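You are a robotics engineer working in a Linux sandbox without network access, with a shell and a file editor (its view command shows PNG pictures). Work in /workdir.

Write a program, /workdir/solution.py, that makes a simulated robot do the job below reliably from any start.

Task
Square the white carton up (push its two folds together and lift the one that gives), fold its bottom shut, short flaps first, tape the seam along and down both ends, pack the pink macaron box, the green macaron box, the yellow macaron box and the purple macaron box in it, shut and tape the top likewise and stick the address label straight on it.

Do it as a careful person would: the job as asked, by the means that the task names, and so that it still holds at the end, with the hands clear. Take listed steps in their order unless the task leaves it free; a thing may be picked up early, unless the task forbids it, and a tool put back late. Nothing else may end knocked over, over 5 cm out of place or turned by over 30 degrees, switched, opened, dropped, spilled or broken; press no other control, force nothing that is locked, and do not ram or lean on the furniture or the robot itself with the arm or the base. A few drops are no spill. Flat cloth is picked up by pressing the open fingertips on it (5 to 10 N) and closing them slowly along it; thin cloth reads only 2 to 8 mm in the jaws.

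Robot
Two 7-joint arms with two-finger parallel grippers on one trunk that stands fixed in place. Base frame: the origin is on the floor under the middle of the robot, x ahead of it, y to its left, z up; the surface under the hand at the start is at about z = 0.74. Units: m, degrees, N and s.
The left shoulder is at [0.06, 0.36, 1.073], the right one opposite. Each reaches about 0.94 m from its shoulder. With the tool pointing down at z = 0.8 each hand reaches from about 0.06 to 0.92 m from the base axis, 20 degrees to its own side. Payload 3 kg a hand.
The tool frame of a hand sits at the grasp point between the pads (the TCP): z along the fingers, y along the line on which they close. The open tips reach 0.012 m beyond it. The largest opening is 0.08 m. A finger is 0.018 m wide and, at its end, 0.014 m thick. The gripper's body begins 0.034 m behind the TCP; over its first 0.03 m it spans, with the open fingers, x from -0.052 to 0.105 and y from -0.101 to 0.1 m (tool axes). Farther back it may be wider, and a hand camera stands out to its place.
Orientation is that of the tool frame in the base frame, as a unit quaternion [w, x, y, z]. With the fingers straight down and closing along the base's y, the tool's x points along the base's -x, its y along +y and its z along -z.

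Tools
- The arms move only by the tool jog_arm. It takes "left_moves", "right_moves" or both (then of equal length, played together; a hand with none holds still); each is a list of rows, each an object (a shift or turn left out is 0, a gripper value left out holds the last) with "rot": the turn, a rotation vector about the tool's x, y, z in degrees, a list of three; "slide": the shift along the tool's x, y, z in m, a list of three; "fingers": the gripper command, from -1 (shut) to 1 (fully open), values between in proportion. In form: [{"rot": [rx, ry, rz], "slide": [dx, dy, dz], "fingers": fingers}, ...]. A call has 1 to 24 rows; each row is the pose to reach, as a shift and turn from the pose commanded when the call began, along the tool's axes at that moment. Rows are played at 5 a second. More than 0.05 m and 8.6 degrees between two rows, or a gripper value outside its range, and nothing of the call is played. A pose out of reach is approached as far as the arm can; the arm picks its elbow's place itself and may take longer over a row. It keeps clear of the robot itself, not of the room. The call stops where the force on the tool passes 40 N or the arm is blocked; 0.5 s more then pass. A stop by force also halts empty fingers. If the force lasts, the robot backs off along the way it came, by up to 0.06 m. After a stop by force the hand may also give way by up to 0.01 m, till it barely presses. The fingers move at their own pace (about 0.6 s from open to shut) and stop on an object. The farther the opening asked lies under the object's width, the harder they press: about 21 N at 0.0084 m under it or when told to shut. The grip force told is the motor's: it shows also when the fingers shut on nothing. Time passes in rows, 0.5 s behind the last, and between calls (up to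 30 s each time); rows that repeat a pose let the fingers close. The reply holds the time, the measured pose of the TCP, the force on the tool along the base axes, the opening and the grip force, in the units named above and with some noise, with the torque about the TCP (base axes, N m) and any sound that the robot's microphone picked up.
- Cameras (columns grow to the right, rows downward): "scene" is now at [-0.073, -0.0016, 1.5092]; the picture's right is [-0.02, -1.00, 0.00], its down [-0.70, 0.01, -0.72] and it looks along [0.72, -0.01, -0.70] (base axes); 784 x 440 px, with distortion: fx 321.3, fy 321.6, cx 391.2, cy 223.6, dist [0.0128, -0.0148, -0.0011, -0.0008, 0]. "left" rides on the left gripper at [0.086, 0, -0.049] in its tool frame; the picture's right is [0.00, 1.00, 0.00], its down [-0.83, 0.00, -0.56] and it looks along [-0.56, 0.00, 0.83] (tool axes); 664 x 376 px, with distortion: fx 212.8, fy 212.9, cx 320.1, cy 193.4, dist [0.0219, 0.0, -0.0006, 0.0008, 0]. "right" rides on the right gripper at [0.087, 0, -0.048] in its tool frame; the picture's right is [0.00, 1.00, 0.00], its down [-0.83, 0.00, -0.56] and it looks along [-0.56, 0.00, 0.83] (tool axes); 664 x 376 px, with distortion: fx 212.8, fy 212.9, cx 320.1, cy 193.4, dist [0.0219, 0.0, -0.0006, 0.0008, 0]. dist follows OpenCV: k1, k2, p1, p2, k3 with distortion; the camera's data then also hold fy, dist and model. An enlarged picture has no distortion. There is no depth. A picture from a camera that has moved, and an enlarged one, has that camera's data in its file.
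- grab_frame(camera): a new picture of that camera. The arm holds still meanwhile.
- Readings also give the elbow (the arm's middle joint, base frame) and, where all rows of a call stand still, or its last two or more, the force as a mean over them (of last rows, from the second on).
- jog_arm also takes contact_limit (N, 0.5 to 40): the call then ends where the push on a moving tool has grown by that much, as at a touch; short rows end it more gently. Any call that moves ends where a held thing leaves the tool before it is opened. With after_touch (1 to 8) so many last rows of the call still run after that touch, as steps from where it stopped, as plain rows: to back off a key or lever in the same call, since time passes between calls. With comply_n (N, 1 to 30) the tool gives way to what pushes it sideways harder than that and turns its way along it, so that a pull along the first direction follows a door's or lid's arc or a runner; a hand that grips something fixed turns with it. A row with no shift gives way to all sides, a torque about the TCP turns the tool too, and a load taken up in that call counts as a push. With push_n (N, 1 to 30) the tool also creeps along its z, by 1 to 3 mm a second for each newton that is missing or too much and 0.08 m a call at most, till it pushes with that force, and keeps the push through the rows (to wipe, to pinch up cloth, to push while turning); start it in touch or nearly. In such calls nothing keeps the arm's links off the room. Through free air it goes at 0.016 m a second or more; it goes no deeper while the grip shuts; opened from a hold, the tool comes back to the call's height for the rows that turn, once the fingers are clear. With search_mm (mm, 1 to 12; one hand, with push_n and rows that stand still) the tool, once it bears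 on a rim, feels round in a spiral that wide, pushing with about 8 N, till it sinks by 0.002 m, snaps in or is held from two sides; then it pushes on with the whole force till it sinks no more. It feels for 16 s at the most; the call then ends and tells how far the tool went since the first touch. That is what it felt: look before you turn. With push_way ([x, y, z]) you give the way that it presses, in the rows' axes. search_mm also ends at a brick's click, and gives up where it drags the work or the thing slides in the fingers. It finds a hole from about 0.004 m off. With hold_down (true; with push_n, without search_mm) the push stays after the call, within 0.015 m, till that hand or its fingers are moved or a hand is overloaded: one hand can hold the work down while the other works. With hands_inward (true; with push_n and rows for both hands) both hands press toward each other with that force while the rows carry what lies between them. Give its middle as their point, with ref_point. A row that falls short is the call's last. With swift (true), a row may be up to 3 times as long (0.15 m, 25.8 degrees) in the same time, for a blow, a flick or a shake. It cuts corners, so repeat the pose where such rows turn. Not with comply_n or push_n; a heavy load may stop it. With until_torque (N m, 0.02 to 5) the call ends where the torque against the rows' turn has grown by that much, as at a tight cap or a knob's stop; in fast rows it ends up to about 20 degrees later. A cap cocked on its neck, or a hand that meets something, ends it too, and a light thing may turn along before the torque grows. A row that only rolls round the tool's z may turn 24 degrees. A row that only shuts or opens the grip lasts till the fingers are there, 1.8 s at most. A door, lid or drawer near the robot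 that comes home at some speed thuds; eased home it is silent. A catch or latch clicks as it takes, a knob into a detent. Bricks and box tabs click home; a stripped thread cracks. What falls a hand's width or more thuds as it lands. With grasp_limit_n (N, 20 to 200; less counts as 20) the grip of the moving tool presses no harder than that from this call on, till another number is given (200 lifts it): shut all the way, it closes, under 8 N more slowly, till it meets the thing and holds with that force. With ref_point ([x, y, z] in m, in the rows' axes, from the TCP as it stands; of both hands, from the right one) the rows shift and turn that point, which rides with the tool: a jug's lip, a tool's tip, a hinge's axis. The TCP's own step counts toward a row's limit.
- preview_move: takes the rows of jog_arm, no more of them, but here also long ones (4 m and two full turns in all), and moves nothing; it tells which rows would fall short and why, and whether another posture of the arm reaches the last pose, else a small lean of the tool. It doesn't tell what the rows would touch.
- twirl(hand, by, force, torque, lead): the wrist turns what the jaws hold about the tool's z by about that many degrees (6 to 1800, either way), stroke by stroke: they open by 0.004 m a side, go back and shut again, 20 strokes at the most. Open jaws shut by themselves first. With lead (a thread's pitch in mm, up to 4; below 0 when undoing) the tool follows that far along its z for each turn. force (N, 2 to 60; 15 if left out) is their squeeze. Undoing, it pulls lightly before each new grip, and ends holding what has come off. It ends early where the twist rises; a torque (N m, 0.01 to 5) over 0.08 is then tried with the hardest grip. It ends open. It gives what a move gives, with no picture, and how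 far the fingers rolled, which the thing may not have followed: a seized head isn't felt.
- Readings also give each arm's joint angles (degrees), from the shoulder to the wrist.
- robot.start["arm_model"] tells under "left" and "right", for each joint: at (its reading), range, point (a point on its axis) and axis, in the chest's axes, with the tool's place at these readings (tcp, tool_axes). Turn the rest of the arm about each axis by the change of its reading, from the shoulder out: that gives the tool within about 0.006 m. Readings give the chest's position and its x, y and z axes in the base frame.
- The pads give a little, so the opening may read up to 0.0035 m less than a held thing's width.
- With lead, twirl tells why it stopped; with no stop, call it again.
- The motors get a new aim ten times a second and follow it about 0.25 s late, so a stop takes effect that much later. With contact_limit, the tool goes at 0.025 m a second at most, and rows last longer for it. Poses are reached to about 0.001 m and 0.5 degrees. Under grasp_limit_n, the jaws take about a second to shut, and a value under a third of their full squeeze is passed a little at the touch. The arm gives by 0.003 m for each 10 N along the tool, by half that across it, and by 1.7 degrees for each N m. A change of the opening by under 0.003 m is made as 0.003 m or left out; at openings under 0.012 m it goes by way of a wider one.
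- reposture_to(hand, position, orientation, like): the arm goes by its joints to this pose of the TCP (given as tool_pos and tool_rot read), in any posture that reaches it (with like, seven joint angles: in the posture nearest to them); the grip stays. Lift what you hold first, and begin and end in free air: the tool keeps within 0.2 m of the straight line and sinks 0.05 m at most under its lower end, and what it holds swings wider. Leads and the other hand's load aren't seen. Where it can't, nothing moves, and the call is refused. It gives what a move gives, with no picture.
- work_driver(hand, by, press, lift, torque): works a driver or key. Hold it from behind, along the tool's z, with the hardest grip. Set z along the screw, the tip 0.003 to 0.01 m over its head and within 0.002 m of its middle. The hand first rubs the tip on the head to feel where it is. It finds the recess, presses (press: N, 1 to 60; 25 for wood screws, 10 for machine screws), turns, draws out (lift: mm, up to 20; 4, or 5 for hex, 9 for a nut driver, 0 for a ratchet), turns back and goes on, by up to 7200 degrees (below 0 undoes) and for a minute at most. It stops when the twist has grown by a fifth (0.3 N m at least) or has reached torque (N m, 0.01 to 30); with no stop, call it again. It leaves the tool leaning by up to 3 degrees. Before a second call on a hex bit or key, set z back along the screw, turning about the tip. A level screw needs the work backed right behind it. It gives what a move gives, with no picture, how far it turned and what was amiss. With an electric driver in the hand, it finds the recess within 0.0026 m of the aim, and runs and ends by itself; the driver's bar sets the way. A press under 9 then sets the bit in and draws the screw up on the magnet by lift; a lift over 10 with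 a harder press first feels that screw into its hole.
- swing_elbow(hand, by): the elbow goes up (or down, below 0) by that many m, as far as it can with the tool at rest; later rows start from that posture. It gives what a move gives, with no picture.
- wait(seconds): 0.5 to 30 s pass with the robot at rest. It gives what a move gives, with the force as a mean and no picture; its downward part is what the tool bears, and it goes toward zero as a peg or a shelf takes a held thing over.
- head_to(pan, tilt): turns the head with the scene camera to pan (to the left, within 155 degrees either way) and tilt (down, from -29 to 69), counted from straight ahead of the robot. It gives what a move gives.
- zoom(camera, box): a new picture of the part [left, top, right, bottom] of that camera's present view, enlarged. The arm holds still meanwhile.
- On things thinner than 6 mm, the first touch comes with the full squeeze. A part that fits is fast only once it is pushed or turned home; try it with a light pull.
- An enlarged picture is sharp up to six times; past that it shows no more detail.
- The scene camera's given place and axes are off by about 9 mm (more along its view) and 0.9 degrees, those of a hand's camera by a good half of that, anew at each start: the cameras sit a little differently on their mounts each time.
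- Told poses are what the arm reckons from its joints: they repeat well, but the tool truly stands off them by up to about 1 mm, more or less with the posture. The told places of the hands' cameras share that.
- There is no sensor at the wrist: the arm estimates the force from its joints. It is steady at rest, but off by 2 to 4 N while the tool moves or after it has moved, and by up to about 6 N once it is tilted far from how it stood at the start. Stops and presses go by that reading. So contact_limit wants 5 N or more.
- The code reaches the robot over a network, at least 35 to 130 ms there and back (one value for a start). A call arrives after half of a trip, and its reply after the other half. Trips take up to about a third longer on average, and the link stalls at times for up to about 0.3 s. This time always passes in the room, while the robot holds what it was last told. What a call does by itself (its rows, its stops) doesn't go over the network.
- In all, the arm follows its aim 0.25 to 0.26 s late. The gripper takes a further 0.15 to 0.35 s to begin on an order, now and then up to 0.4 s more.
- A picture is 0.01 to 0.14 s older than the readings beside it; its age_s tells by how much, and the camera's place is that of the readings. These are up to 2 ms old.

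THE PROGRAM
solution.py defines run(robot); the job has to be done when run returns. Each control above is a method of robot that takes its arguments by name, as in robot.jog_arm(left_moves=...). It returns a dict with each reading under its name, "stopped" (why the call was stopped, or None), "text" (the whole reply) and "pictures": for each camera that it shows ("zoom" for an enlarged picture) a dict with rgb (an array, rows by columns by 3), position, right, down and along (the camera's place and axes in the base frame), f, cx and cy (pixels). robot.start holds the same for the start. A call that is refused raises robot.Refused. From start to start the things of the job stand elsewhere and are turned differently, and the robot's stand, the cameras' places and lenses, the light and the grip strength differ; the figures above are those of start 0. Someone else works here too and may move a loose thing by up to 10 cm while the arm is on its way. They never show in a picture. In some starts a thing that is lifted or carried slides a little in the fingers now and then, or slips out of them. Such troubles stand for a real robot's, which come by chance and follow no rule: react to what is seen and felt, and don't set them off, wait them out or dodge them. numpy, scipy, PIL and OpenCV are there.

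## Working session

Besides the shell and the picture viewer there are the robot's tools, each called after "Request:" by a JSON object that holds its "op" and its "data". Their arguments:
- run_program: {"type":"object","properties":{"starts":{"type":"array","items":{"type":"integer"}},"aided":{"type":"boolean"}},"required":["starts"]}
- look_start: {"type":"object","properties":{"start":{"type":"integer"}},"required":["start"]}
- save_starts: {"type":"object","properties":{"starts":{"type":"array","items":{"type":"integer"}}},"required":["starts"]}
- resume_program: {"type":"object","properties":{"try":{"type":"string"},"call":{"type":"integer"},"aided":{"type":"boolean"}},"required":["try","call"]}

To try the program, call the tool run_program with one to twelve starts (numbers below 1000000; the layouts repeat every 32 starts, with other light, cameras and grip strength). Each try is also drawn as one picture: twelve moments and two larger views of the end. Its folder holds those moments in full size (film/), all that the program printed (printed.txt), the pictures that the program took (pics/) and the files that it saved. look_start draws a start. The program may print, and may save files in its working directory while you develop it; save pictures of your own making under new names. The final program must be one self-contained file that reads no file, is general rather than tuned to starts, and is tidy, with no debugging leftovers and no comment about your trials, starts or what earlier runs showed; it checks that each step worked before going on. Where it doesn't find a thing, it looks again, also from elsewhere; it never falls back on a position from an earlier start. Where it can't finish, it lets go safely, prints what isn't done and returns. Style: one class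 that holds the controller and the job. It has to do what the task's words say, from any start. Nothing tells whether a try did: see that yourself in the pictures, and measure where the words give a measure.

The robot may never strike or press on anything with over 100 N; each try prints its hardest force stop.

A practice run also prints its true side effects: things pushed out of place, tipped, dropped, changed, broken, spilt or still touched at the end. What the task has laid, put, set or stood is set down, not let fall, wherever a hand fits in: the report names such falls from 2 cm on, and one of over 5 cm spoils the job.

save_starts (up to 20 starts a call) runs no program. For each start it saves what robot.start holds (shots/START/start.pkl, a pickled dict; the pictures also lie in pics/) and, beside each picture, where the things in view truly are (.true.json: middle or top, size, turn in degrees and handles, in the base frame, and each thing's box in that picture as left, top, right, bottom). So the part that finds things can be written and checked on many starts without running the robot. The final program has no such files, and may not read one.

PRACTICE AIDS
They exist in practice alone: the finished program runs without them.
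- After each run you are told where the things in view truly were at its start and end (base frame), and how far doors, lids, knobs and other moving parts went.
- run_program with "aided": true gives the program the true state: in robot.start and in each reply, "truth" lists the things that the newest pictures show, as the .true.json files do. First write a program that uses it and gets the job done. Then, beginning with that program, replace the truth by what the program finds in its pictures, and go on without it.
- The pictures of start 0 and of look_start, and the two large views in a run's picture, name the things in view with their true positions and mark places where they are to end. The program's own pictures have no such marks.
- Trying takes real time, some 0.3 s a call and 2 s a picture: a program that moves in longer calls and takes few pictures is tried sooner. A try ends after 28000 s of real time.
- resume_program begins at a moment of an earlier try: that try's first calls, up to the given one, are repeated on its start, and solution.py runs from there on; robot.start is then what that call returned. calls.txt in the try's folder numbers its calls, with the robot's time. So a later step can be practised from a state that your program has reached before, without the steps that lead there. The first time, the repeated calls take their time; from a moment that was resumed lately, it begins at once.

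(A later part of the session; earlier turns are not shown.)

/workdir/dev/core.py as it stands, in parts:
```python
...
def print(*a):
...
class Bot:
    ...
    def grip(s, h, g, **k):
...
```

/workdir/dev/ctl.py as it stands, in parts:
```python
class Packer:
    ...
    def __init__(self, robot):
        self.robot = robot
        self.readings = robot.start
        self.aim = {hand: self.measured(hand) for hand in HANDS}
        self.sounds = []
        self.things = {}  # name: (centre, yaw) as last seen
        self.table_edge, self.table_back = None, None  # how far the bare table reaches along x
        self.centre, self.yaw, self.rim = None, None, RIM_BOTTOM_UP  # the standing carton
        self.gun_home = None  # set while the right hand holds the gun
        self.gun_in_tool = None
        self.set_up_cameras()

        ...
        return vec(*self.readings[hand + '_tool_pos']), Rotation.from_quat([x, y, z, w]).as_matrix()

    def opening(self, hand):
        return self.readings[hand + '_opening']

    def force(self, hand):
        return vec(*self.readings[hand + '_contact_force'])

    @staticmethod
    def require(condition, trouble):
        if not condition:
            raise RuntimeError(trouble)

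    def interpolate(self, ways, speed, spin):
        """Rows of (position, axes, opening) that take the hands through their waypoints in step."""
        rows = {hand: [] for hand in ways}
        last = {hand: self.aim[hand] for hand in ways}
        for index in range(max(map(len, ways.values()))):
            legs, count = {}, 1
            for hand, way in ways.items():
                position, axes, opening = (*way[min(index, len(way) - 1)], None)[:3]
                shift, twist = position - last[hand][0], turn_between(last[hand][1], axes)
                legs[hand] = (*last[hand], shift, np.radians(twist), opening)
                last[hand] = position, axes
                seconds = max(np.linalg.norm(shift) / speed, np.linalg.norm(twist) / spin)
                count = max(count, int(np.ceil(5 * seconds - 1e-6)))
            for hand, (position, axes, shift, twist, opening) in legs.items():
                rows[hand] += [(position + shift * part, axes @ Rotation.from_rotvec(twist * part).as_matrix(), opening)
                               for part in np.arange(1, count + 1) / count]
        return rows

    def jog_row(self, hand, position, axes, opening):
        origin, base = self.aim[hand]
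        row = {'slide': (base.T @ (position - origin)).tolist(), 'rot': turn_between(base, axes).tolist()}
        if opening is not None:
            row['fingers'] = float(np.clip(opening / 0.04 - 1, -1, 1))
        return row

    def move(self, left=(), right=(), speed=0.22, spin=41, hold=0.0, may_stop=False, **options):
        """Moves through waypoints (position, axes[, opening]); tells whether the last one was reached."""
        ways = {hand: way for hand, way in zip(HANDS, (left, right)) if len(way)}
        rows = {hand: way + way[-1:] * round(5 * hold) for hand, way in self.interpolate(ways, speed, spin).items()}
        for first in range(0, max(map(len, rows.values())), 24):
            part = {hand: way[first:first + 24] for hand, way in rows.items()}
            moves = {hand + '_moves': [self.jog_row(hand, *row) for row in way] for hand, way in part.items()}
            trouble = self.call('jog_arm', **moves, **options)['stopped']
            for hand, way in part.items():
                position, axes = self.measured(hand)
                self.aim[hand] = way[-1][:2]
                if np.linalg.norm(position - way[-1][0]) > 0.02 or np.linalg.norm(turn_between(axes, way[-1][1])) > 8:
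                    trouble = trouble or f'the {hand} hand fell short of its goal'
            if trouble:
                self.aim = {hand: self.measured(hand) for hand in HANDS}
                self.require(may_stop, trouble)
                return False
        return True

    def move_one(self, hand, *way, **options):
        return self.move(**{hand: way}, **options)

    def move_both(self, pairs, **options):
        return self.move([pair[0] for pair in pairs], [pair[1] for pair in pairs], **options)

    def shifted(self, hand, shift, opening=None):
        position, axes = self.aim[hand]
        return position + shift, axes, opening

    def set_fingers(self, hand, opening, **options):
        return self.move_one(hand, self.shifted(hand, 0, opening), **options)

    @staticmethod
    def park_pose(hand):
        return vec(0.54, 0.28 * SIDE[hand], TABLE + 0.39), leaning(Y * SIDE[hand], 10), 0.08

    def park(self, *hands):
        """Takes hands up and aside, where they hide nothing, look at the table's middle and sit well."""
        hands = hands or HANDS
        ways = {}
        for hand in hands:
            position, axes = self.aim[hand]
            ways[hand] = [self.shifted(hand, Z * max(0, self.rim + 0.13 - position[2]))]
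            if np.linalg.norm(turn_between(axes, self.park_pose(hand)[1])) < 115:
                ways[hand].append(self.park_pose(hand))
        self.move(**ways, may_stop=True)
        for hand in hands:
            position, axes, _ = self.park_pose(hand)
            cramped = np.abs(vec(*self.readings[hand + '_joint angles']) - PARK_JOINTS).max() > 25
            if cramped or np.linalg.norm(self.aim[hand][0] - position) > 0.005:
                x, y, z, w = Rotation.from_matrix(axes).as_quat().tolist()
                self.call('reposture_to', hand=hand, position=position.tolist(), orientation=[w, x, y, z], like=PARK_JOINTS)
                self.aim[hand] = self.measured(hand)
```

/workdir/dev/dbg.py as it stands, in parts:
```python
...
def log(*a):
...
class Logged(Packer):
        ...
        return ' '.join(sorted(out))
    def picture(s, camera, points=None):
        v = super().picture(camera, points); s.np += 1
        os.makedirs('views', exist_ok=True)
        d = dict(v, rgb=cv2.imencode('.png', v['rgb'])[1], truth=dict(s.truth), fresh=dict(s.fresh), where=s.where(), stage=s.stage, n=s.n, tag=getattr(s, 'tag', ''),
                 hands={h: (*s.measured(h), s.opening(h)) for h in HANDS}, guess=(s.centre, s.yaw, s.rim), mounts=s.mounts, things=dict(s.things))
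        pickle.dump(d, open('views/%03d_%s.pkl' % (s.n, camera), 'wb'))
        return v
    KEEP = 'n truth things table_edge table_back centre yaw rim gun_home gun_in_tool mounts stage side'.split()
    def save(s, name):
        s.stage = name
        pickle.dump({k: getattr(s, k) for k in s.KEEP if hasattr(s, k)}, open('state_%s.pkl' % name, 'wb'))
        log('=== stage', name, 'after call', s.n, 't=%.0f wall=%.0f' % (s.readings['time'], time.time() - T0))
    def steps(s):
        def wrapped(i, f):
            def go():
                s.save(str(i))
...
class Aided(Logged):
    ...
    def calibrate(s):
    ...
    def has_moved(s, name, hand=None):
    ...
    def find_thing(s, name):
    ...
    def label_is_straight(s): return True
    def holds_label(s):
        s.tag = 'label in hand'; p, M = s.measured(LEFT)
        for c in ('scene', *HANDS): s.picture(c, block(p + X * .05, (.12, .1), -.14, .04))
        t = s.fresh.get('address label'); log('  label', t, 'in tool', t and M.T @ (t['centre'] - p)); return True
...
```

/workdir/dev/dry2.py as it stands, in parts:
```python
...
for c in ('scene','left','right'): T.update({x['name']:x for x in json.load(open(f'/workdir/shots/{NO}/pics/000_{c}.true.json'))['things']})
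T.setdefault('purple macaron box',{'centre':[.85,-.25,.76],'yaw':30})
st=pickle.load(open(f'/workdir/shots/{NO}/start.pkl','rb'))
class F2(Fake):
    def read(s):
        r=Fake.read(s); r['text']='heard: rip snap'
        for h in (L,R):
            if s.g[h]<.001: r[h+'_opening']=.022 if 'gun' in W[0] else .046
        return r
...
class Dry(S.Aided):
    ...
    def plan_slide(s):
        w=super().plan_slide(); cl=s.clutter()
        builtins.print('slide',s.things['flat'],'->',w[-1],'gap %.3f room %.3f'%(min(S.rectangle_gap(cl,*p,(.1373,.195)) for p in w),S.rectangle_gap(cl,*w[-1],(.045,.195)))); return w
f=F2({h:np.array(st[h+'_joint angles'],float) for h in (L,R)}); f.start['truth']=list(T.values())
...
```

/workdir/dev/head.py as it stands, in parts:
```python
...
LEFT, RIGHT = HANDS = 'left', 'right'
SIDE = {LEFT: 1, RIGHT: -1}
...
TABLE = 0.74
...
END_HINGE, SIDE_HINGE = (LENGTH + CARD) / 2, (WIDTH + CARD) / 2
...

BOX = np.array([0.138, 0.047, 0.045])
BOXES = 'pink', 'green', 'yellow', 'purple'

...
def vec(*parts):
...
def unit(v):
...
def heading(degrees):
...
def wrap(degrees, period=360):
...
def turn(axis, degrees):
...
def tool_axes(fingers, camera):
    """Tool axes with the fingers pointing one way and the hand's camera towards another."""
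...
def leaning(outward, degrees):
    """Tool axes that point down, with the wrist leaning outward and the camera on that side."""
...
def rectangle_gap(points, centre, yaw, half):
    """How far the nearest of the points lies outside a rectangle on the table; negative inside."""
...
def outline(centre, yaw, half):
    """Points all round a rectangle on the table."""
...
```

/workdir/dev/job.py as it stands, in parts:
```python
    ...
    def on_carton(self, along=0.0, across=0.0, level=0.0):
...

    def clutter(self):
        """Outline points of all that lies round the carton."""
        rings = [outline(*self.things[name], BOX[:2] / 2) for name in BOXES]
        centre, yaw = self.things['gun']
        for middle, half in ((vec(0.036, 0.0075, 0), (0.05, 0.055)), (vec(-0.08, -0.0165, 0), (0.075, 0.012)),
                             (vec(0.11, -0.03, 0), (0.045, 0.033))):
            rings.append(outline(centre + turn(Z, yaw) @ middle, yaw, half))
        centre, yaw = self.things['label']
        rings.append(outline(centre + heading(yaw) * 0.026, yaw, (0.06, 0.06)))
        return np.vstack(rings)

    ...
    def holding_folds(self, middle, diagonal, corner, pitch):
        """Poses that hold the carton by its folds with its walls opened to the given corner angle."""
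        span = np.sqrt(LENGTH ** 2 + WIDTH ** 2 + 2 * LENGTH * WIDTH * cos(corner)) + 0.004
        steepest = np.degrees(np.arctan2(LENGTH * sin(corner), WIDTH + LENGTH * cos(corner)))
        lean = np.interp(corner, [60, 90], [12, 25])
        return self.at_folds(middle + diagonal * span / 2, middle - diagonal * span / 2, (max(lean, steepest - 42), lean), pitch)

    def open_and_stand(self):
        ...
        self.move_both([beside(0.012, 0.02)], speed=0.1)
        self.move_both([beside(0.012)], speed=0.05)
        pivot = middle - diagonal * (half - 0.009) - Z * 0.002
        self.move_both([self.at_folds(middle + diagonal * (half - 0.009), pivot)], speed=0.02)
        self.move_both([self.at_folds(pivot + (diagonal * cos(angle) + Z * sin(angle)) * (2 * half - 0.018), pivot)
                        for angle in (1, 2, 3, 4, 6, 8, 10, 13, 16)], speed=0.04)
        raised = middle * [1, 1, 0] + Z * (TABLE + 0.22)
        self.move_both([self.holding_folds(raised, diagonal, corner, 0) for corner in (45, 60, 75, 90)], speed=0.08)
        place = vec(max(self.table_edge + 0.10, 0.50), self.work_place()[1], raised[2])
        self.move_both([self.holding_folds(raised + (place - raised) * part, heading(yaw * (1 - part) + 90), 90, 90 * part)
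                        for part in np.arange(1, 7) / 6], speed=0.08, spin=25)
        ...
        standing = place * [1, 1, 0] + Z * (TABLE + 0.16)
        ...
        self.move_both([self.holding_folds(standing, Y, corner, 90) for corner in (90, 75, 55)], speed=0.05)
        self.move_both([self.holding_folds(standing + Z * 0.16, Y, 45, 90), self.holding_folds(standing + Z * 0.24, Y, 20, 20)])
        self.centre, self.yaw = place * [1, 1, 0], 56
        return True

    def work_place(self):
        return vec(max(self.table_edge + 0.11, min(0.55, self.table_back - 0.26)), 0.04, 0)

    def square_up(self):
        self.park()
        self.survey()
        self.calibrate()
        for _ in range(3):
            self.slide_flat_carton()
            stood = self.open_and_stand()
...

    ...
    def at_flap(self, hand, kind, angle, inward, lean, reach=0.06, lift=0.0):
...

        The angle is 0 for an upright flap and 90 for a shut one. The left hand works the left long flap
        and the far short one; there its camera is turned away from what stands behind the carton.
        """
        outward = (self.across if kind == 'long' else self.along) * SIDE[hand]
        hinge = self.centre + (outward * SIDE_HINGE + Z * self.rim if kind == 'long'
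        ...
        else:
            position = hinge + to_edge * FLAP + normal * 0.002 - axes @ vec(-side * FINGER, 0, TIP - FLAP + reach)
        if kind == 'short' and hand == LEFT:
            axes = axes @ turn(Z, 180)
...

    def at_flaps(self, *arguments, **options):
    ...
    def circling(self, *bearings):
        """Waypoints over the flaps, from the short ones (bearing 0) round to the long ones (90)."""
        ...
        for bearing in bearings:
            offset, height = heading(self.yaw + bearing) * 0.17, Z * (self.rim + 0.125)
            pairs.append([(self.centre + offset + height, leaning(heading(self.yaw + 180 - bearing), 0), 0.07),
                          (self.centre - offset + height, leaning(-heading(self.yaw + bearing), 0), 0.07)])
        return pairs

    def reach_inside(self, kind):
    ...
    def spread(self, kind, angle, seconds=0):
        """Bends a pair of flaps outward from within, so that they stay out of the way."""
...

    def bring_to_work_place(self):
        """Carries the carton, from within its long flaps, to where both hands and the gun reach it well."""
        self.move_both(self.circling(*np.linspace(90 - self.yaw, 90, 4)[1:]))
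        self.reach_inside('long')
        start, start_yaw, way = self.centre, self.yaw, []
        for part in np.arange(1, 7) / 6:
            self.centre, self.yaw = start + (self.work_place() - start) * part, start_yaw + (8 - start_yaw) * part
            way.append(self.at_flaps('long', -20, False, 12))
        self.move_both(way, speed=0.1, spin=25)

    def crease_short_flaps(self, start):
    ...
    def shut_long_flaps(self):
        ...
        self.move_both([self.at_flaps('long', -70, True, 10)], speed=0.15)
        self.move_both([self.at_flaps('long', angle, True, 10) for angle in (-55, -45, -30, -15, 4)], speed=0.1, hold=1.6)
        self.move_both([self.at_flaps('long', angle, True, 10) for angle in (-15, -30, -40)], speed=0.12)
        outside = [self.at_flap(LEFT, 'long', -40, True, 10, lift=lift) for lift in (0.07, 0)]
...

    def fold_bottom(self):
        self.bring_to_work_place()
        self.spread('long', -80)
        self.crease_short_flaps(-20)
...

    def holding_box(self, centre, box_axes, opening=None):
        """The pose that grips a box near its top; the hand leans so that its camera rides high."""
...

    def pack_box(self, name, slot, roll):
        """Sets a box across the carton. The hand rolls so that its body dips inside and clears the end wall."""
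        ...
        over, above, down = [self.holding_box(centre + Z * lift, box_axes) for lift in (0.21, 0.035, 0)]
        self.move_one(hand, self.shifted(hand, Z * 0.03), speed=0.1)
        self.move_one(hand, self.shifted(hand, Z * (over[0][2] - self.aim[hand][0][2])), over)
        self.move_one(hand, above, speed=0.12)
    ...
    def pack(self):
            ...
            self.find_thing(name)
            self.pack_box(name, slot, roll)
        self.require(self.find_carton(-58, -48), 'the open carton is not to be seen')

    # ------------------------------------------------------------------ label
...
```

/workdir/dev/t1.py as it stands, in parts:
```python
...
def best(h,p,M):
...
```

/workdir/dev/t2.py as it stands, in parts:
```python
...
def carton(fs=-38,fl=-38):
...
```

```bash
cd /workdir/dev; python3 - <<'E'
s=open('job.py').read()
def rep(a,b,cnt=1):
    global s
    assert a in s,a
    s=s.replace(a,b)
rep('''    def clutter(self):
        """Outline points of all that lies round the carton."""
        rings = [outline(*self.things[name], BOX[:2] / 2) for name in BOXES]
''','''    def feeder(self):
        centre, yaw = self.things['label']
        return outline(centre + heading(yaw) * 0.026, yaw, (0.06, 0.06))

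    def clutter(self, but=None):
        """Outline points of all that lies round the carton."""
        rings = [self.feeder()] + [outline(*self.things[name], BOX[:2] / 2) for name in self.unpacked if name != but]
''')
rep('''        centre, yaw = self.things['label']
        rings.append(outline(centre + heading(yaw) * 0.026, yaw, (0.06, 0.06)))
''','')
rep("lean = np.interp(corner, [60, 90], [12, 25])","lean = max(np.interp(corner, [60, 90], [12, 25]), 0.29 * pitch)")
rep("place = vec(max(self.table_edge + 0.10, 0.50), self.work_place()[1], raised[2])","place = vec(min(self.table_edge + 0.11, 0.575), centre[1], raised[2])")
rep("self.holding_folds(standing + Z * 0.24, Y, 20, 20)","self.holding_folds(standing + Z * 0.24, Y, 20, 25)")
rep('''    def bring_to_work_place(self):
        """Carries the carton, from within its long flaps, to where both hands and the gun reach it well."""
        self.move_both(self.circling(*np.linspace(90 - self.yaw, 90, 4)[1:]))
        self.reach_inside('long')
        start, start_yaw, way = self.centre, self.yaw, []
        for part in np.arange(1, 7) / 6:
            self.centre, self.yaw = start + (self.work_place() - start) * part, start_yaw + (8 - start_yaw) * part
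            way.append(self.at_flaps('long', -20, False, 12))
        self.move_both(way, speed=0.1, spin=25)
''','''    def carry(self, place, *grip):
        """Slides the carton to a place between two hands that bear on its long flaps."""
        start, start_yaw, way = self.centre, self.yaw, []
        for part in np.arange(1, 7) / 6:
            self.centre, self.yaw = start + (place - start) * part, start_yaw + (WORK_YAW - start_yaw) * part
            way.append(self.at_flaps('long', *grip))
        self.move_both(way, speed=0.08, spin=25)

    def carry_from_within(self, place):
        self.move_both(self.circling(*np.linspace(90 - self.yaw, 90, 4)[1:]))
        self.reach_inside('long')
        self.carry(place, -20, False, 12)
''')
rep('''(-55, -45, -30, -15, 4)], speed=0.1, hold=1.6)
''','''(-55, -45, -30, -15, 4)], speed=0.1, hold=0.6)
        self.carry(self.work_place(), 4, True, 10)
''')
rep('''        self.bring_to_work_place()
        self.spread('long', -80)''','''        self.carry_from_within(self.work_place())
        self.spread('long', -80)''')
rep('''        self.bring_to_work_place()
        self.spread('long', -88, 3)''','''        self.carry_from_within(self.packing_place())
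        self.spread('long', -88, 3)''')
a=s.index("    def holding_box("); b=s.index("    def pack_box(")
s=s[:a]+'''    @staticmethod
    def holding_box(centre, box_axes, opening=None):
        """The pose that grips a box near its top; the hand leans so that its camera rides high."""
        return centre + box_axes @ vec(-0.008, 0, BOX[2] / 2 - 0.002), box_axes @ leaning(X, -14), opening

    def shoulder(self, hand):
        return vec(*self.readings['chest position']) + vec(0.06, 0.36 * SIDE[hand], 0)

    def overreach(self, hand, pose):
        """By how much a pose lies beyond what the arm reaches in comfort."""
        return np.linalg.norm(pose[0] - pose[1][:, 2] * 0.21 - self.shoulder(hand)) - 0.79

    def hovering(self, hand, pose, lift):
        """A pose above another, drawn in towards the shoulder as far as the arm needs."""
        position, axes, opening = pose
        position = position + Z * lift
        back = unit((self.shoulder(hand) - position) * [1, 1, 0])
        return position + back * max(0, self.overreach(hand, (position, axes)) + 0.01), axes, opening

    def box_grip(self, centre, yaw, rolls=(0, -7, 7)):
        """The hand and pose that suit a box on the table best. A roll adds reach, or lifts the hand over the feeder."""
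        hand = LEFT if centre[1] > 0.04 else RIGHT
        by_feeder = rectangle_gap(self.feeder(), centre, yaw, (0.06, 0.1)) < 0.01
        grips = []
        for bearing in (wrap(yaw * SIDE[hand] - 90, 180) + 90 + flip for flip in (0, -180, 180)):
            for roll in rolls:
                box_axes = turn(Z, bearing * SIDE[hand]) @ turn(X, roll)
                pose = self.holding_box(centre + Z * (TABLE + BOX[2] / 2), box_axes, 0.066 if abs(roll) < 10 else 0.08)
                too_low = by_feeder and roll * ((self.feeder().mean(axis=0) - centre) @ box_axes[:, 1]) <= 0
                cost = 1000 * max(0, self.overreach(hand, pose)) + 10 * too_low + 0.2 * abs(roll) + 0.01 * abs(bearing - 90)
                if -45 < bearing < 185:
                    grips.append((cost, pose))
        return hand, min(grips, key=lambda grip: grip[0])[1]

    def room_to_grip(self, centre, yaw, place):
        """The gap between a hand on a box and the spread flaps of a carton at the given place."""
        body = outline(centre, yaw, (0.09, 0.1))
        return min(rectangle_gap(body, place, WORK_YAW, half) for half in ((0.115, 0.15), (0.19, 0.08)))

    def packing_place(self):
        """Where the open carton stands clear of everything and leaves the most room to pick the boxes up."""
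        def merit(place):
            rooms = [min(0.03, self.room_to_grip(*self.things[name], place)) for name in self.unpacked]
            footing = rectangle_gap(self.clutter(), place, WORK_YAW, (END_HINGE, SIDE_HINGE))
            return sum(rooms) + 4 * min(footing, 0.025) - 0.05 * np.linalg.norm(place - self.work_place())

        return max((self.work_place() + Y * shift for shift in np.arange(-0.13, 0.081, 0.01)), key=merit)

    def take_box(self, name, rolls=(0, -7, 7)):
        """Grips a box, and tells with which hand."""
        for _ in range(5):
            hand, pose = self.box_grip(*self.things[name], rolls)
            sideways = (self.park_pose(hand)[1] + pose[1])[:, 0] + Y * SIDE[hand] * 0.3
            self.move_one(hand, self.hovering(hand, (pose[0], tool_axes(pose[1][:, 2], sideways), pose[2]), 0.27),
                          self.hovering(hand, pose, 0.2), self.hovering(hand, pose, 0.1))
            if not self.has_moved(name, hand):
                pose = self.box_grip(*self.things[name], rolls)[1]
                self.move_one(hand, (pose[0] + Z * 0.03, *pose[1:]))
                if self.move_one(hand, pose, contact_limit=10, may_stop=True):
                    self.set_fingers(hand, 0, grasp_limit_n=25)
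                    if abs(self.opening(hand) - BOX[1]) < 0.011:
                        return hand
                self.set_fingers(hand, pose[2])
            self.park(hand)
            self.find_thing(name)
        self.require(False, f'the {name} box could not be gripped')

    def is_handy(self, centre, yaw, place):
        return self.overreach(*self.box_grip(centre, yaw)) < 0.003 and self.room_to_grip(centre, yaw, place) > 0

    def bring_box_near(self, name, place):
        """Moves a box that lies too far off, or in the way of the flaps, to a free spot."""
        centre, yaw = self.things[name]
        side = SIDE[self.box_grip(centre, yaw)[0]]
        clutter = self.clutter(but=name)
        spots = [vec(x, y * side, 0) for x in np.arange(self.table_edge + 0.09, 0.8, 0.02) for y in np.arange(0.24, 0.5, 0.02)]
        spots = [spot for spot in spots if self.is_handy(spot, yaw, place) and self.room_to_grip(spot, yaw, place) > 0.02]
        self.require(spots, f'there is no free spot for the {name} box')
        spot = max(spots, key=lambda spot: min(0.045, rectangle_gap(clutter, spot, yaw, BOX[:2] / 2)) - 0.02 * np.linalg.norm(spot - centre))
        hand = self.take_box(name, (0, -7, 7, -20, 20, -28, 28))
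        position, axes = self.aim[hand]
        down = position + spot - self.things[name][0], axes, None
        self.move_one(hand, self.hovering(hand, (position, axes, None), 0.1), self.hovering(hand, down, 0.1),
                      self.hovering(hand, down, 0.025), speed=0.12)
        self.move_one(hand, down, contact_limit=8, may_stop=True)
        self.set_fingers(hand, 0.08, hold=0.4)
        self.things[name] = spot, yaw
        self.park(hand)
        self.find_thing(name)

    def arrange_boxes(self):
        place = self.packing_place()
        for name in self.unpacked:
            if not self.is_handy(*self.things[name], place):
                self.bring_box_near(name, place)

'''+s[b:]
rep("self.move_one(hand, self.shifted(hand, Z * 0.03), speed=0.1)\n        self.move_one(hand, self.shifted(hand, Z * (over[0][2] - self.aim[hand][0][2])), over)",
    "position, axes = self.aim[hand]\n        self.move_one(hand, self.shifted(hand, Z * 0.03), speed=0.1)\n        self.move_one(hand, self.hovering(hand, (position, axes, None), over[0][2] - position[2]), over)")
rep("""            self.pack_box(name, slot, roll)
""","""            self.pack_box(name, slot, roll)
            self.unpacked.remove(name)
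""")
rep("""        self.calibrate()
""","""        self.calibrate()
        self.arrange_boxes()
""")
open('job.py','w').write(s)
s=open('head.py').read()
rep("\nBOX = np","WORK_YAW = 8\n\nBOX = np")
open('head.py','w').write(s)
s=open('ctl.py').read()
rep("        self.gun_home = None  #","        self.unpacked = list(BOXES)\n        self.gun_home = None  #")
open('ctl.py','w').write(s)
s=open('dbg.py').read()
import re
s=re.sub(r"EDGES = .*","EDGES = [.476, .424, .38, .48, .476, .472, .428, .428, .424, .38, .432, .432, .38, .48, .384, .432]",s)
s=re.sub(r"BACKS = .*","BACKS = [.976, .896, .804, .944, .892, .98, .9, .916, .92, .844, .82, .896, .852, .944, .84, .876]",s)
rep("mounts stage side","mounts stage unpacked")
open('dbg.py','w').write(s)
s=open('dry2.py').read()
rep("r['text']='heard: rip snap'","r['text']='heard: rip snap'; r['chest position']=[0,0,1.073]")
rep("    def holds_label","    def find_thing(s,n): pass\n    def packing_place(s):\n        p=super().packing_place(); builtins.print('packing place',p,[round(s.room_to_grip(*s.things[n],p),3) for n in s.unpacked],round(S.rectangle_gap(s.clutter(),p,8,(.117,.082)),3)); return p\n    def bring_box_near(s,n,p): super().bring_box_near(n,p); builtins.print('relocated',n,s.things[n])\n    def holds_label")
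rep("{'centre':[.85,-.25,.76],'yaw':30}","{'centre':[.85,-.03,.76],'yaw':-86}")
open('dry2.py','w').write(s)
E
./mk.py Aided; seq 0 15 | xargs -P2 -I{} sh -c 'python3 dry2.py {} > /tmp/dry{}.txt 2>&1'; for n in $(seq 0 15); do echo == $n; grep -v repost /tmp/dry$n.txt | grep -v "^The carton"| uniq | cut -c1-200|head -9; done
```

```text
== 0
packing place [0.606 0.02  0.   ] [np.float64(0.031), np.float64(0.164), np.float64(0.249), np.float64(0.256)] 0.118
slide (array([0.641 , 0.0434, 0.    ]), 19.0) -> (array([0.556, 0.04 , 0.   ]), np.float64(0.0)) gap 0.019 room 0.047
2 tape_seam:556<<module>:40 !! call 61 clear (0.082, 23, 23, 29) r err 0.021 lim (13, 7) low 0.870 q[  6  84  87  21   3  71 106]
2 roll_tape:547<tape_seam:561 !! call 63 clear (-0.026, 3, 5, 28) r err 1.822 lim (0, 2) low 0.859 q[100  99  90   6  33 162 119]
2 let_go:816<<module>:40 !! call 64 clear (0.345, 0, 31, 26) r err 0.324 lim (0, 2) low 0.881 q[121  99  69   6  91 154 119]
2 return_gun:524<let_go:817 !! call 65 clear (0.672, 20, 24, 31) r err 2.157 lim (0, 1) low 0.861 q[164  99  66   6  87  93 119]
The hands could not go clear: the right hand fell short of its goal
Stopped because the right hand fell short of its goal. Not done: tape the bottom; turn the carton upright; pack the boxes; fold the top shut; tape the top; stick the label on
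sim time 145
== 1
packing place [0.554 0.04  0.   ] [np.float64(0.059), np.float64(0.208), np.float64(0.209), np.float64(0.125)] 0.108
slide (array([0.6016, 0.1242, 0.    ]), 4.0) -> (array([0.504, 0.08 , 0.   ]), np.float64(0.0)) gap 0.025 room 0.062
packing place [0.554 0.04  0.   ] [np.float64(0.059), np.float64(0.208), np.float64(0.209), np.float64(0.125)] 0.108
sim time 472
== 2
packing place [0.544 0.01  0.   ] [np.float64(0.033), np.float64(0.179), np.float64(0.18), np.float64(0.222)] 0.134
slide (array([0.606 , 0.0601, 0.    ]), 13.0) -> (array([0.46, 0.03, 0.  ]), np.float64(0.0)) gap 0.025 room 0.071
packing place [0.544 0.01  0.   ] [np.float64(0.033), np.float64(0.179), np.float64(0.18), np.float64(0.222)] 0.134
sim time 471
== 3
packing place [0.61 0.01 0.  ] [np.float64(0.039), np.float64(0.127), np.float64(0.149), np.float64(0.207)] 0.127
slide (array([0.695, 0.05 , 0.   ]), 0.0) -> (array([0.56, 0.03, 0.  ]), np.float64(0.0)) gap 0.024 room 0.062
2 tape_seam:556<<module>:40 !! call 60 clear (0.078, 23, 23, 29) r err 0.038 lim (12, 4) low 0.870 q[  7  84  89  18   1  72 106]
2 roll_tape:547<tape_seam:561 !! call 62 clear (-0.082, 3, 5, 28) r err 1.773 lim (0, 2) low 0.863 q[112  99 111   6  63 179 119]
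2 let_go:816<<module>:40 !! call 63 clear (0.316, 9, 31, 16) r err 0.098 lim (0, 4) low 0.931 q[117  90  97   6  90 171 119]
2 return_gun:524<let_go:817 !! call 64 clear (0.535, 23, 21, 31) r err 1.920 lim (0, 1) low 1.030 q[164   5 119   6 136 122 119]
The hands could not go clear: the right hand fell short of its goal
Stopped because the right hand fell short of its goal. Not done: tape the bottom; turn the carton upright; pack the boxes; fold the top shut; tape the top; stick the label on
sim time 146
== 4
packing place [0.606 0.04  0.   ] [np.float64(0.049), np.float64(0.219), np.float64(0.152), np.float64(0.207)] 0.113
slide (array([0.617, 0.048, 0.   ]), 0.0) -> (array([0.556, 0.07 , 0.   ]), np.float64(12.0)) gap 0.004 room 0.048
2 tape_seam:556<<module>:40 !! call 60 clear (0.078, 23, 23, 29) r err 0.043 lim (12, 4) low 0.870 q[  7  84  88  18   2  72 106]
2 roll_tape:547<tape_seam:561 !! call 62 clear (-0.072, 3, 5, 28) r err 1.781 lim (0, 2) low 0.862 q[111  99 108   6  56 178 119]
2 let_go:816<<module>:40 !! call 63 clear (0.311, 9, 31, 16) r err 0.134 lim (0, 4) low 0.922 q[118  90  93   6  91 170 119]
2 return_gun:524<let_go:817 !! call 64 clear (0.531, 18, 31, 0) r err 1.936 lim (0, 1) low 1.078 q[164   6  58   6  41 130 119]
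The hands could not go clear: the right hand fell short of its goal
Stopped because the right hand fell short of its goal. Not done: tape the bottom; turn the carton upright; pack the boxes; fold the top shut; tape the top; stick the label on
sim time 146
== 5
packing place [0.602 0.02  0.   ] [np.float64(0.033), np.float64(0.172), np.float64(0.213), np.float64(0.204)] 0.157
slide (array([0.6892, 0.0471, 0.    ]), -19.0) -> (array([0.552, 0.03 , 0.   ]), np.float64(0.0)) gap 0.021 room 0.064
2 tape_seam:556<<module>:40 !! call 60 clear (0.108, 23, 23, 29) r err 0.051 lim (13, 7) low 0.870 q[  2  83  87  21   4  74 106]
2 tape_seam:556<<module>:40 !! call 61 clear (0.085, 0, 23, 29) r err 0.005 lim (14, 7) low 1.040 q[  5  83  87  23   4  70 105]
2 roll_tape:547<tape_seam:561 !! call 63 clear (-0.052, 4, 12, 27) r err 1.722 lim (0, 2) low 0.858 q[ 93  99  86   6  30 155 119]
2 let_go:816<<module>:40 !! call 64 clear (0.293, 0, 30, 26) r err 0.304 lim (0, 2) low 0.864 q[112  99  63   6  87 149 119]
2 return_gun:524<let_go:817 !! call 65 clear (0.638, 0, 24, 31) r err 2.166 lim (0, 1) low 0.862 q[164  99  66   6  89  93 119]
The hands could not go clear: the right hand fell short of its goal
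Stopped because the right hand fell short of its goal. Not done: tape the bottom; turn the carton upright; pack the boxes; fold the top shut; tape the top; stick the label on
== 6
packing place [ 0.558 -0.01   0.   ] [np.float64(0.033), np.float64(0.244), np.float64(0.129), np.float64(0.19)] 0.108
slide (array([0.645, 0.05 , 0.   ]), 0.0) -> (array([0.508, 0.03 , 0.   ]), np.float64(0.0)) gap 0.019 room 0.053
packing place [ 0.558 -0.01   0.   ] [np.float64(0.033), np.float64(0.244), np.float64(0.129), np.float64(0.19)] 0.108
sim time 469
== 7
packing place [ 0.558 -0.06   0.   ] [np.float64(0.035), np.float64(0.159), np.float64(0.142), np.float64(0.244)] 0.09
slide (array([ 0.6284, -0.0262,  0.    ]), 20.0) -> (array([ 0.508, -0.04 ,  0.   ]), np.float64(6.0)) gap -0.001 room 0.039
packing place [ 0.558 -0.06   0.   ] [np.float64(0.035), np.float64(0.159), np.float64(0.142), np.float64(0.244)] 0.09
5 crease_short_flaps:442<fold_top:485 !! call 148 clear (0.12, 17, 30, 22) l err 0.014 lim (18, 4) low 0.954 q[28 72  1 24  2 88 36] r err 0.000 lim (17, 4) low 0.956 q[  0 -17  47 157  17  31  23]
5 crease_short_flaps:444<fold_top:485 !! call 150 clear (-0.026, 13, 28, 12) l err 0.511 lim (0, 2) low 0.695 q[ 32  99   5   6  12 125  45] r err 0.000 lim (16, 4) low 0.839 q[  3  20  26 136 -81  15
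5 park:209<let_go:818 !! call 151 clear (-0.025, 5, 16, 14) l err 0.762 lim (0, 2) low 0.717 q[  21   99    6    6  -48  178 -117] r err 0.000 lim (27, 4) low 0.863 q[  9 -13  -2 125  10  67 -88]
Stopped because the left hand fell short of its goal. Not done: fold the top shut; tape the top; stick the label on
sim time 334
== 8
packing place [0.554 0.02  0.   ] [np.float64(0.13), np.float64(0.035), np.float64(0.355), np.float64(0.244)] 0.115
slide (array([ 0.7146, -0.0788,  0.    ]), 4.0) -> (array([0.504, 0.02 , 0.   ]), np.float64(-12.0)) gap 0.019 room 0.104
packing place [0.554 0.02  0.   ] [np.float64(0.13), np.float64(0.035), np.float64(0.355), np.float64(0.244)] 0.115
sim time 472
== 9
packing place [ 0.55 -0.05  0.  ] [np.float64(0.036), np.float64(0.142), np.float64(0.285), np.float64(0.168)] 0.117
slide (array([ 0.6563, -0.0415,  0.    ]), -10.0) -> (array([ 0.46, -0.04,  0.  ]), np.float64(6.0)) gap -0.009 room 0.047
packing place [ 0.55 -0.05  0.  ] [np.float64(0.036), np.float64(0.142), np.float64(0.285), np.float64(0.168)] 0.117
4 take_box:682<pack_box:727 !! call 137 clear (0.465, 0, 24, 26) r err 0.012 lim (0, 7) low 0.907 q[  15    2  -29  156   21   10 -209]
4 take_box:686<pack_box:727 !! call 138 clear (0.592, 0, 29, 31) r err 0.026 lim (0, 7) low 0.837 q[ -31   16   15  154   12   -3 -204]
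4 pack_box:735<pack:747 !! call 142 clear (0.166, 14, 14, 26) r err 0.008 lim (0, 7) low 0.876 q[-95 -34 118  98  21  85 -80]
sim time 474
== 10
packing place [ 0.562 -0.03   0.   ] [np.float64(0.129), np.float64(0.262), np.float64(0.087), np.float64(-0.006)] 0.038
relocated purple (array([ 0.782, -0.38 ,  0.   ]), -86.0)
slide (array([0.645, 0.1  , 0.   ]), 0.0) -> (array([0.512, 0.08 , 0.   ]), np.float64(0.0)) gap 0.020 room 0.094
packing place [0.562 0.04  0.   ] [np.float64(0.06), np.float64(0.193), np.float64(0.157), np.float64(0.2)] 0.107
sim time 485
== 11
packing place [ 0.562 -0.09   0.   ] [np.float64(0.039), np.float64(0.113), np.float64(0.223), np.float64(0.192)] 0.127
slide (array([ 0.645, -0.05 ,  0.   ]), 0.0) -> (array([ 0.512, -0.06 ,  0.   ]), np.float64(0.0)) gap 0.034 room 0.052
packing place [ 0.562 -0.09   0.   ] [np.float64(0.039), np.float64(0.113), np.float64(0.223), np.float64(0.192)] 0.127
4 spread:423<spread_top:625 !! call 98 clear (0.097, 0, 28, 22) l err 0.008 lim (16, 4) low 0.881 q[31 79  3 22  0 83 39] r err 0.000 lim (16, 4) low 0.881 q[-70  -7 112 157  14  16  20]
4 spread:425<spread_top:625 !! call 100 clear (0.052, 4, 28, 12) l err 0.492 lim (0, 2) low 0.693 q[ 33  79   3   6   0 103  41] r err 0.000 lim (16, 4) low 0.898 q[-20 -24  56 148  25  44   9]
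4 park:209<let_go:818 !! call 101 clear (0.065, 0, 29, 13) l err 0.765 lim (0, 2) low 0.707 q[  19   99    5    6  -41  179 -112] r err 0.000 lim (26, 4) low 1.014 q[-14 -14  19 125  16  68 -92]
Stopped because the left hand fell short of its goal. Not done: pack the boxes; fold the top shut; tape the top; stick the label on
sim time 239
== 12
packing place [0.55 0.03 0.  ] [np.float64(0.033), np.float64(0.19), np.float64(0.186), np.float64(0.247)] 0.136
slide (array([0.6372, 0.031 , 0.    ]), -2.0) -> (array([0.46, 0.04, 0.  ]), np.float64(0.0)) gap 0.022 room 0.045
packing place [0.55 0.03 0.  ] [np.float64(0.033), np.float64(0.19), np.float64(0.186), np.float64(0.247)] 0.136
sim time 471
== 13
packing place [0.61 0.04 0.  ] [np.float64(0.156), np.float64(0.053), np.float64(0.228), np.float64(0.204)] 0.157
slide (array([0.695, 0.05 , 0.   ]), 0.0) -> (array([0.56, 0.03, 0.  ]), np.float64(0.0)) gap 0.024 room 0.094
2 tape_seam:556<<module>:40 !! call 61 clear (0.077, 23, 23, 29) r err 0.038 lim (12, 4) low 0.870 q[  7  84  89  18   1  72 106]
2 roll_tape:547<tape_seam:561 !! call 63 clear (-0.082, 3, 5, 28) r err 1.774 lim (0, 2) low 0.863 q[112  99 111   6  63 179 119]
2 let_go:816<<module>:40 !! call 64 clear (0.294, 9, 31, 16) r err 0.097 lim (0, 4) low 0.932 q[117  90  98   6  90 171 119]
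2 return_gun:524<let_go:817 !! call 65 clear (0.535, 23, 21, 31) r err 1.922 lim (0, 1) low 1.029 q[164   5 119   6 136 122 119]
The hands could not go clear: the right hand fell short of its goal
Stopped because the right hand fell short of its goal. Not done: tape the bottom; turn the carton upright; pack the boxes; fold the top shut; tape the top; stick the label on
sim time 146
== 14
packing place [0.55 0.03 0.  ] [np.float64(0.032), np.float64(0.105), np.float64(0.219), np.float64(0.234)] 0.114
slide (array([ 0.6446, -0.025 ,  0.    ]), -1.0) -> (array([0.464, 0.01 , 0.   ]), np.float64(0.0)) gap 0.023 room 0.053
packing place [0.55 0.03 0.  ] [np.float64(0.032), np.float64(0.105), np.float64(0.219), np.float64(0.234)] 0.114
sim time 469
== 15
packing place [0.562 0.03  0.   ] [np.float64(0.036), np.float64(0.17), np.float64(0.163), np.float64(0.257)] 0.128
slide (array([0.5803, 0.0707, 0.    ]), -4.0) -> (array([0.512, 0.05 , 0.   ]), np.float64(0.0)) gap 0.025 room 0.076
packing place [0.562 0.03  0.   ] [np.float64(0.036), np.float64(0.17), np.float64(0.163), np.float64(0.257)] 0.128
4 take_box:682<pack_box:727 !! call 137 clear (0.461, 0, 24, 26) r err 0.000 lim (1, 7) low 0.907 q[ -38   58   45   77  -37   49 -201]
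sim time 472
```

```bash
cd /workdir/dev; python3 - <<'E'
s=open('job.py').read()
def rep(a,b,cnt=1):
    global s
    assert a in s,a
    s=s.replace(a,b)
rep("return vec(max(self.table_edge + 0.11, min(0.55, self.table_back - 0.26)), 0.04, 0)","""return vec(max(self.table_edge + 0.1, min(0.55, self.table_back - 0.26)), 0.02, 0)

    def work_yaw(self):
        return np.interp(self.work_place()[0], [0.55, 0.6], [-12, -22])""")
rep("WORK_YAW","self.work_yaw()")
rep("""The left hand works the left long flap
        and the far short one; there""","""The right hand works the right long flap
        and the far short one; there""")
rep("outward = (self.across if kind == 'long' else self.along) * SIDE[hand]","outward = (self.across if kind == 'long' else -self.along) * SIDE[hand]")
rep("if kind == 'short' and hand == LEFT:","if kind == 'short' and hand == RIGHT:")
rep("""            offset, height = heading(self.yaw + bearing) * 0.17, Z * (self.rim + 0.125)
            pairs.append([(self.centre + offset + height, leaning(heading(self.yaw + 180 - bearing), 0), 0.07),
                          (self.centre - offset + height, leaning(-heading(self.yaw + bearing), 0), 0.07)])""",
"""            outward, middle = heading(self.yaw + 180 - bearing), self.on_carton(level=self.rim + 0.125)
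            pairs.append([(middle + outward * 0.16, leaning(outward, 0), 0.07),
                          (middle - outward * 0.16, leaning(heading(self.yaw + 180 + bearing), 0), 0.07)])""")
rep("self.move_both(self.circling(*np.linspace(90 - self.yaw, 90, 4)[1:]))","""middle = self.on_carton(level=self.rim + 0.135)
        self.move_both([[(middle + heading(bearing) * SIDE[hand] * 0.16, leaning(heading(bearing) * SIDE[hand], 0), 0.07) for hand in HANDS]
                        for bearing in np.linspace(90, self.yaw + 90, 4)[1:]])""")
rep("0.01 * abs(bearing - 90)","0.01 * abs(bearing - 110)")
rep("if -45 < bearing < 185:","if -25 < bearing < 205:")
rep("np.arange(-0.13, 0.081, 0.01)","np.arange(-0.12, 0.021, 0.01)")
open('job.py','w').write(s)
s=open('head.py').read()
rep("WORK_YAW = 8\n","")
open('head.py','w').write(s)
s=open('dry2.py').read()
rep("[round(s.room_to_grip(*s.things[n],p),3)","[float(round(s.room_to_grip(*s.things[n],p),3))")
rep("builtins.print('slide'","(lambda *a:0)('slide'")
open('dry2.py','w').write(s)
E
cat > dryall.sh <<'E'
#!/bin/bash
cd /workdir/dev; echo $@ | tr ' ' '\n' | xargs -P2 -I{} sh -c 'python3 dry2.py {} > /tmp/dry{}.txt 2>&1'; for n in $@; do echo == $n; grep -v repost /tmp/dry$n.txt | grep -v "^The carton\|^sim time\|^packing"| uniq | cut -c1-200|head -6; done
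E
chmod +x dryall.sh; ./mk.py Aided; ./dryall.sh 0 2 3 7 9 10 11 13
```

```text
== 0
2 roll_tape:551<tape_seam:575 !! call 71 clear (0.088, 0, 24, 0) r err 0.000 lim (1, 5) low 0.973 q[  8 -10  47 148 163  54 -37]
2 roll_tape:551<tape_seam:579 !! call 72 clear (0.14, 0, 27, 12) r err 0.000 lim (1, 5) low 0.962 q[  8  -7  46 148 162  56 -39]
2 roll_tape:551<tape_seam:580 !! call 73 clear (0.141, 0, 27, 12) r err 0.000 lim (2, 5) low 0.912 q[  8   4  45 148 162  61 -49]
2 roll_tape:551<cut_tape:595 !! call 74 clear (0.142, 3, 4, 0) r err 0.000 lim (3, 5) low 0.918 q[  6   1  45 147 159  59 -37]
2 tape_seam:585<<module>:40 !! call 75 clear (0.09, 7, 27, 0) r err 0.000 lim (3, 5) low 0.955 q[ 10 -17  37 141 148  47  14]
6 roll_tape:551<tape_seam:575 !! call 189 clear (0.088, 0, 24, 0) r err 0.000 lim (1, 5) low 0.894 q[ 25   6  29 149 163  64 -50]
== 2
== 3
2 roll_tape:551<tape_seam:575 !! call 70 clear (0.088, 0, 24, 0) r err 0.000 lim (0, 5) low 0.973 q[ 15  -7  40 147 164  53 -40]
2 roll_tape:551<tape_seam:579 !! call 71 clear (0.147, 0, 27, 0) r err 0.000 lim (1, 5) low 0.962 q[ 15  -5  39 147 163  55 -41]
2 roll_tape:551<tape_seam:580 !! call 72 clear (0.15, 0, 27, 0) r err 0.000 lim (1, 5) low 0.912 q[ 14   4  39 147 163  61 -49]
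2 roll_tape:551<cut_tape:595 !! call 73 clear (0.142, 3, 4, 0) r err 0.000 lim (2, 5) low 0.918 q[ 12   2  39 146 160  59 -37]
2 tape_seam:585<<module>:40 !! call 74 clear (0.103, 7, 27, 0) r err 0.000 lim (2, 5) low 0.955 q[ 15 -15  33 140 149  45  12]
6 roll_tape:551<tape_seam:575 !! call 188 clear (0.093, 0, 24, 0) r err 0.000 lim (1, 5) low 0.894 q[ 16   7  37 147 163  63 -52]
== 7
== 9
== 10
relocated purple (array([ 0.782, -0.38 ,  0.   ]), -86.0)
== 11
== 13
2 roll_tape:551<tape_seam:575 !! call 71 clear (0.087, 0, 27, 0) r err 0.000 lim (0, 5) low 0.973 q[ 15  -7  40 147 164  53 -40]
2 roll_tape:551<tape_seam:579 !! call 72 clear (0.139, 0, 28, 0) r err 0.000 lim (1, 5) low 0.962 q[ 16  -5  38 147 163  55 -41]
2 roll_tape:551<tape_seam:580 !! call 73 clear (0.14, 0, 27, 12) r err 0.000 lim (1, 5) low 0.912 q[ 15   4  38 147 163  61 -49]
2 roll_tape:551<cut_tape:595 !! call 74 clear (0.142, 3, 4, 0) r err 0.000 lim (2, 5) low 0.918 q[ 13   2  38 146 160  59 -37]
2 tape_seam:585<<module>:40 !! call 75 clear (0.089, 7, 27, 0) r err 0.000 lim (2, 5) low 0.955 q[ 15 -15  32 140 149  45  12]
6 roll_tape:551<tape_seam:575 !! call 189 clear (0.088, 0, 24, 0) r err 0.000 lim (1, 5) low 0.894 q[  2   9  51 147 163  62 -54]
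```

```bash
cd /workdir/dev; sed -i 's/\[0.55, 0.6\], \[-12, -22\]/[0.55, 0.6], [-10, -17]/' job.py; ./mk.py Aided; ./dryall.sh 3 10
```

```text
== 3
5 crease_short_flaps:446<fold_top:489 !! call 149 clear (0.136, 17, 23, 30) l err 0.000 lim (26, 4) low 0.956 q[ 14  -4  27 148  -1  31  25] r err 0.005 lim (25, 4) low 0.955 q[23 68 -4 31  6 85 37]
5 crease_short_flaps:448<fold_top:489 !! call 151 clear (0.011, 13, 14, 16) l err 0.000 lim (27, 4) low 0.839 q[ 31  25   0 129 -53   6  66] r err 0.000 lim (34, 2) low 0.856 q[24 52  1 72 15 74 36]
== 10
relocated purple (array([ 0.782, -0.38 ,  0.   ]), -86.0)
```

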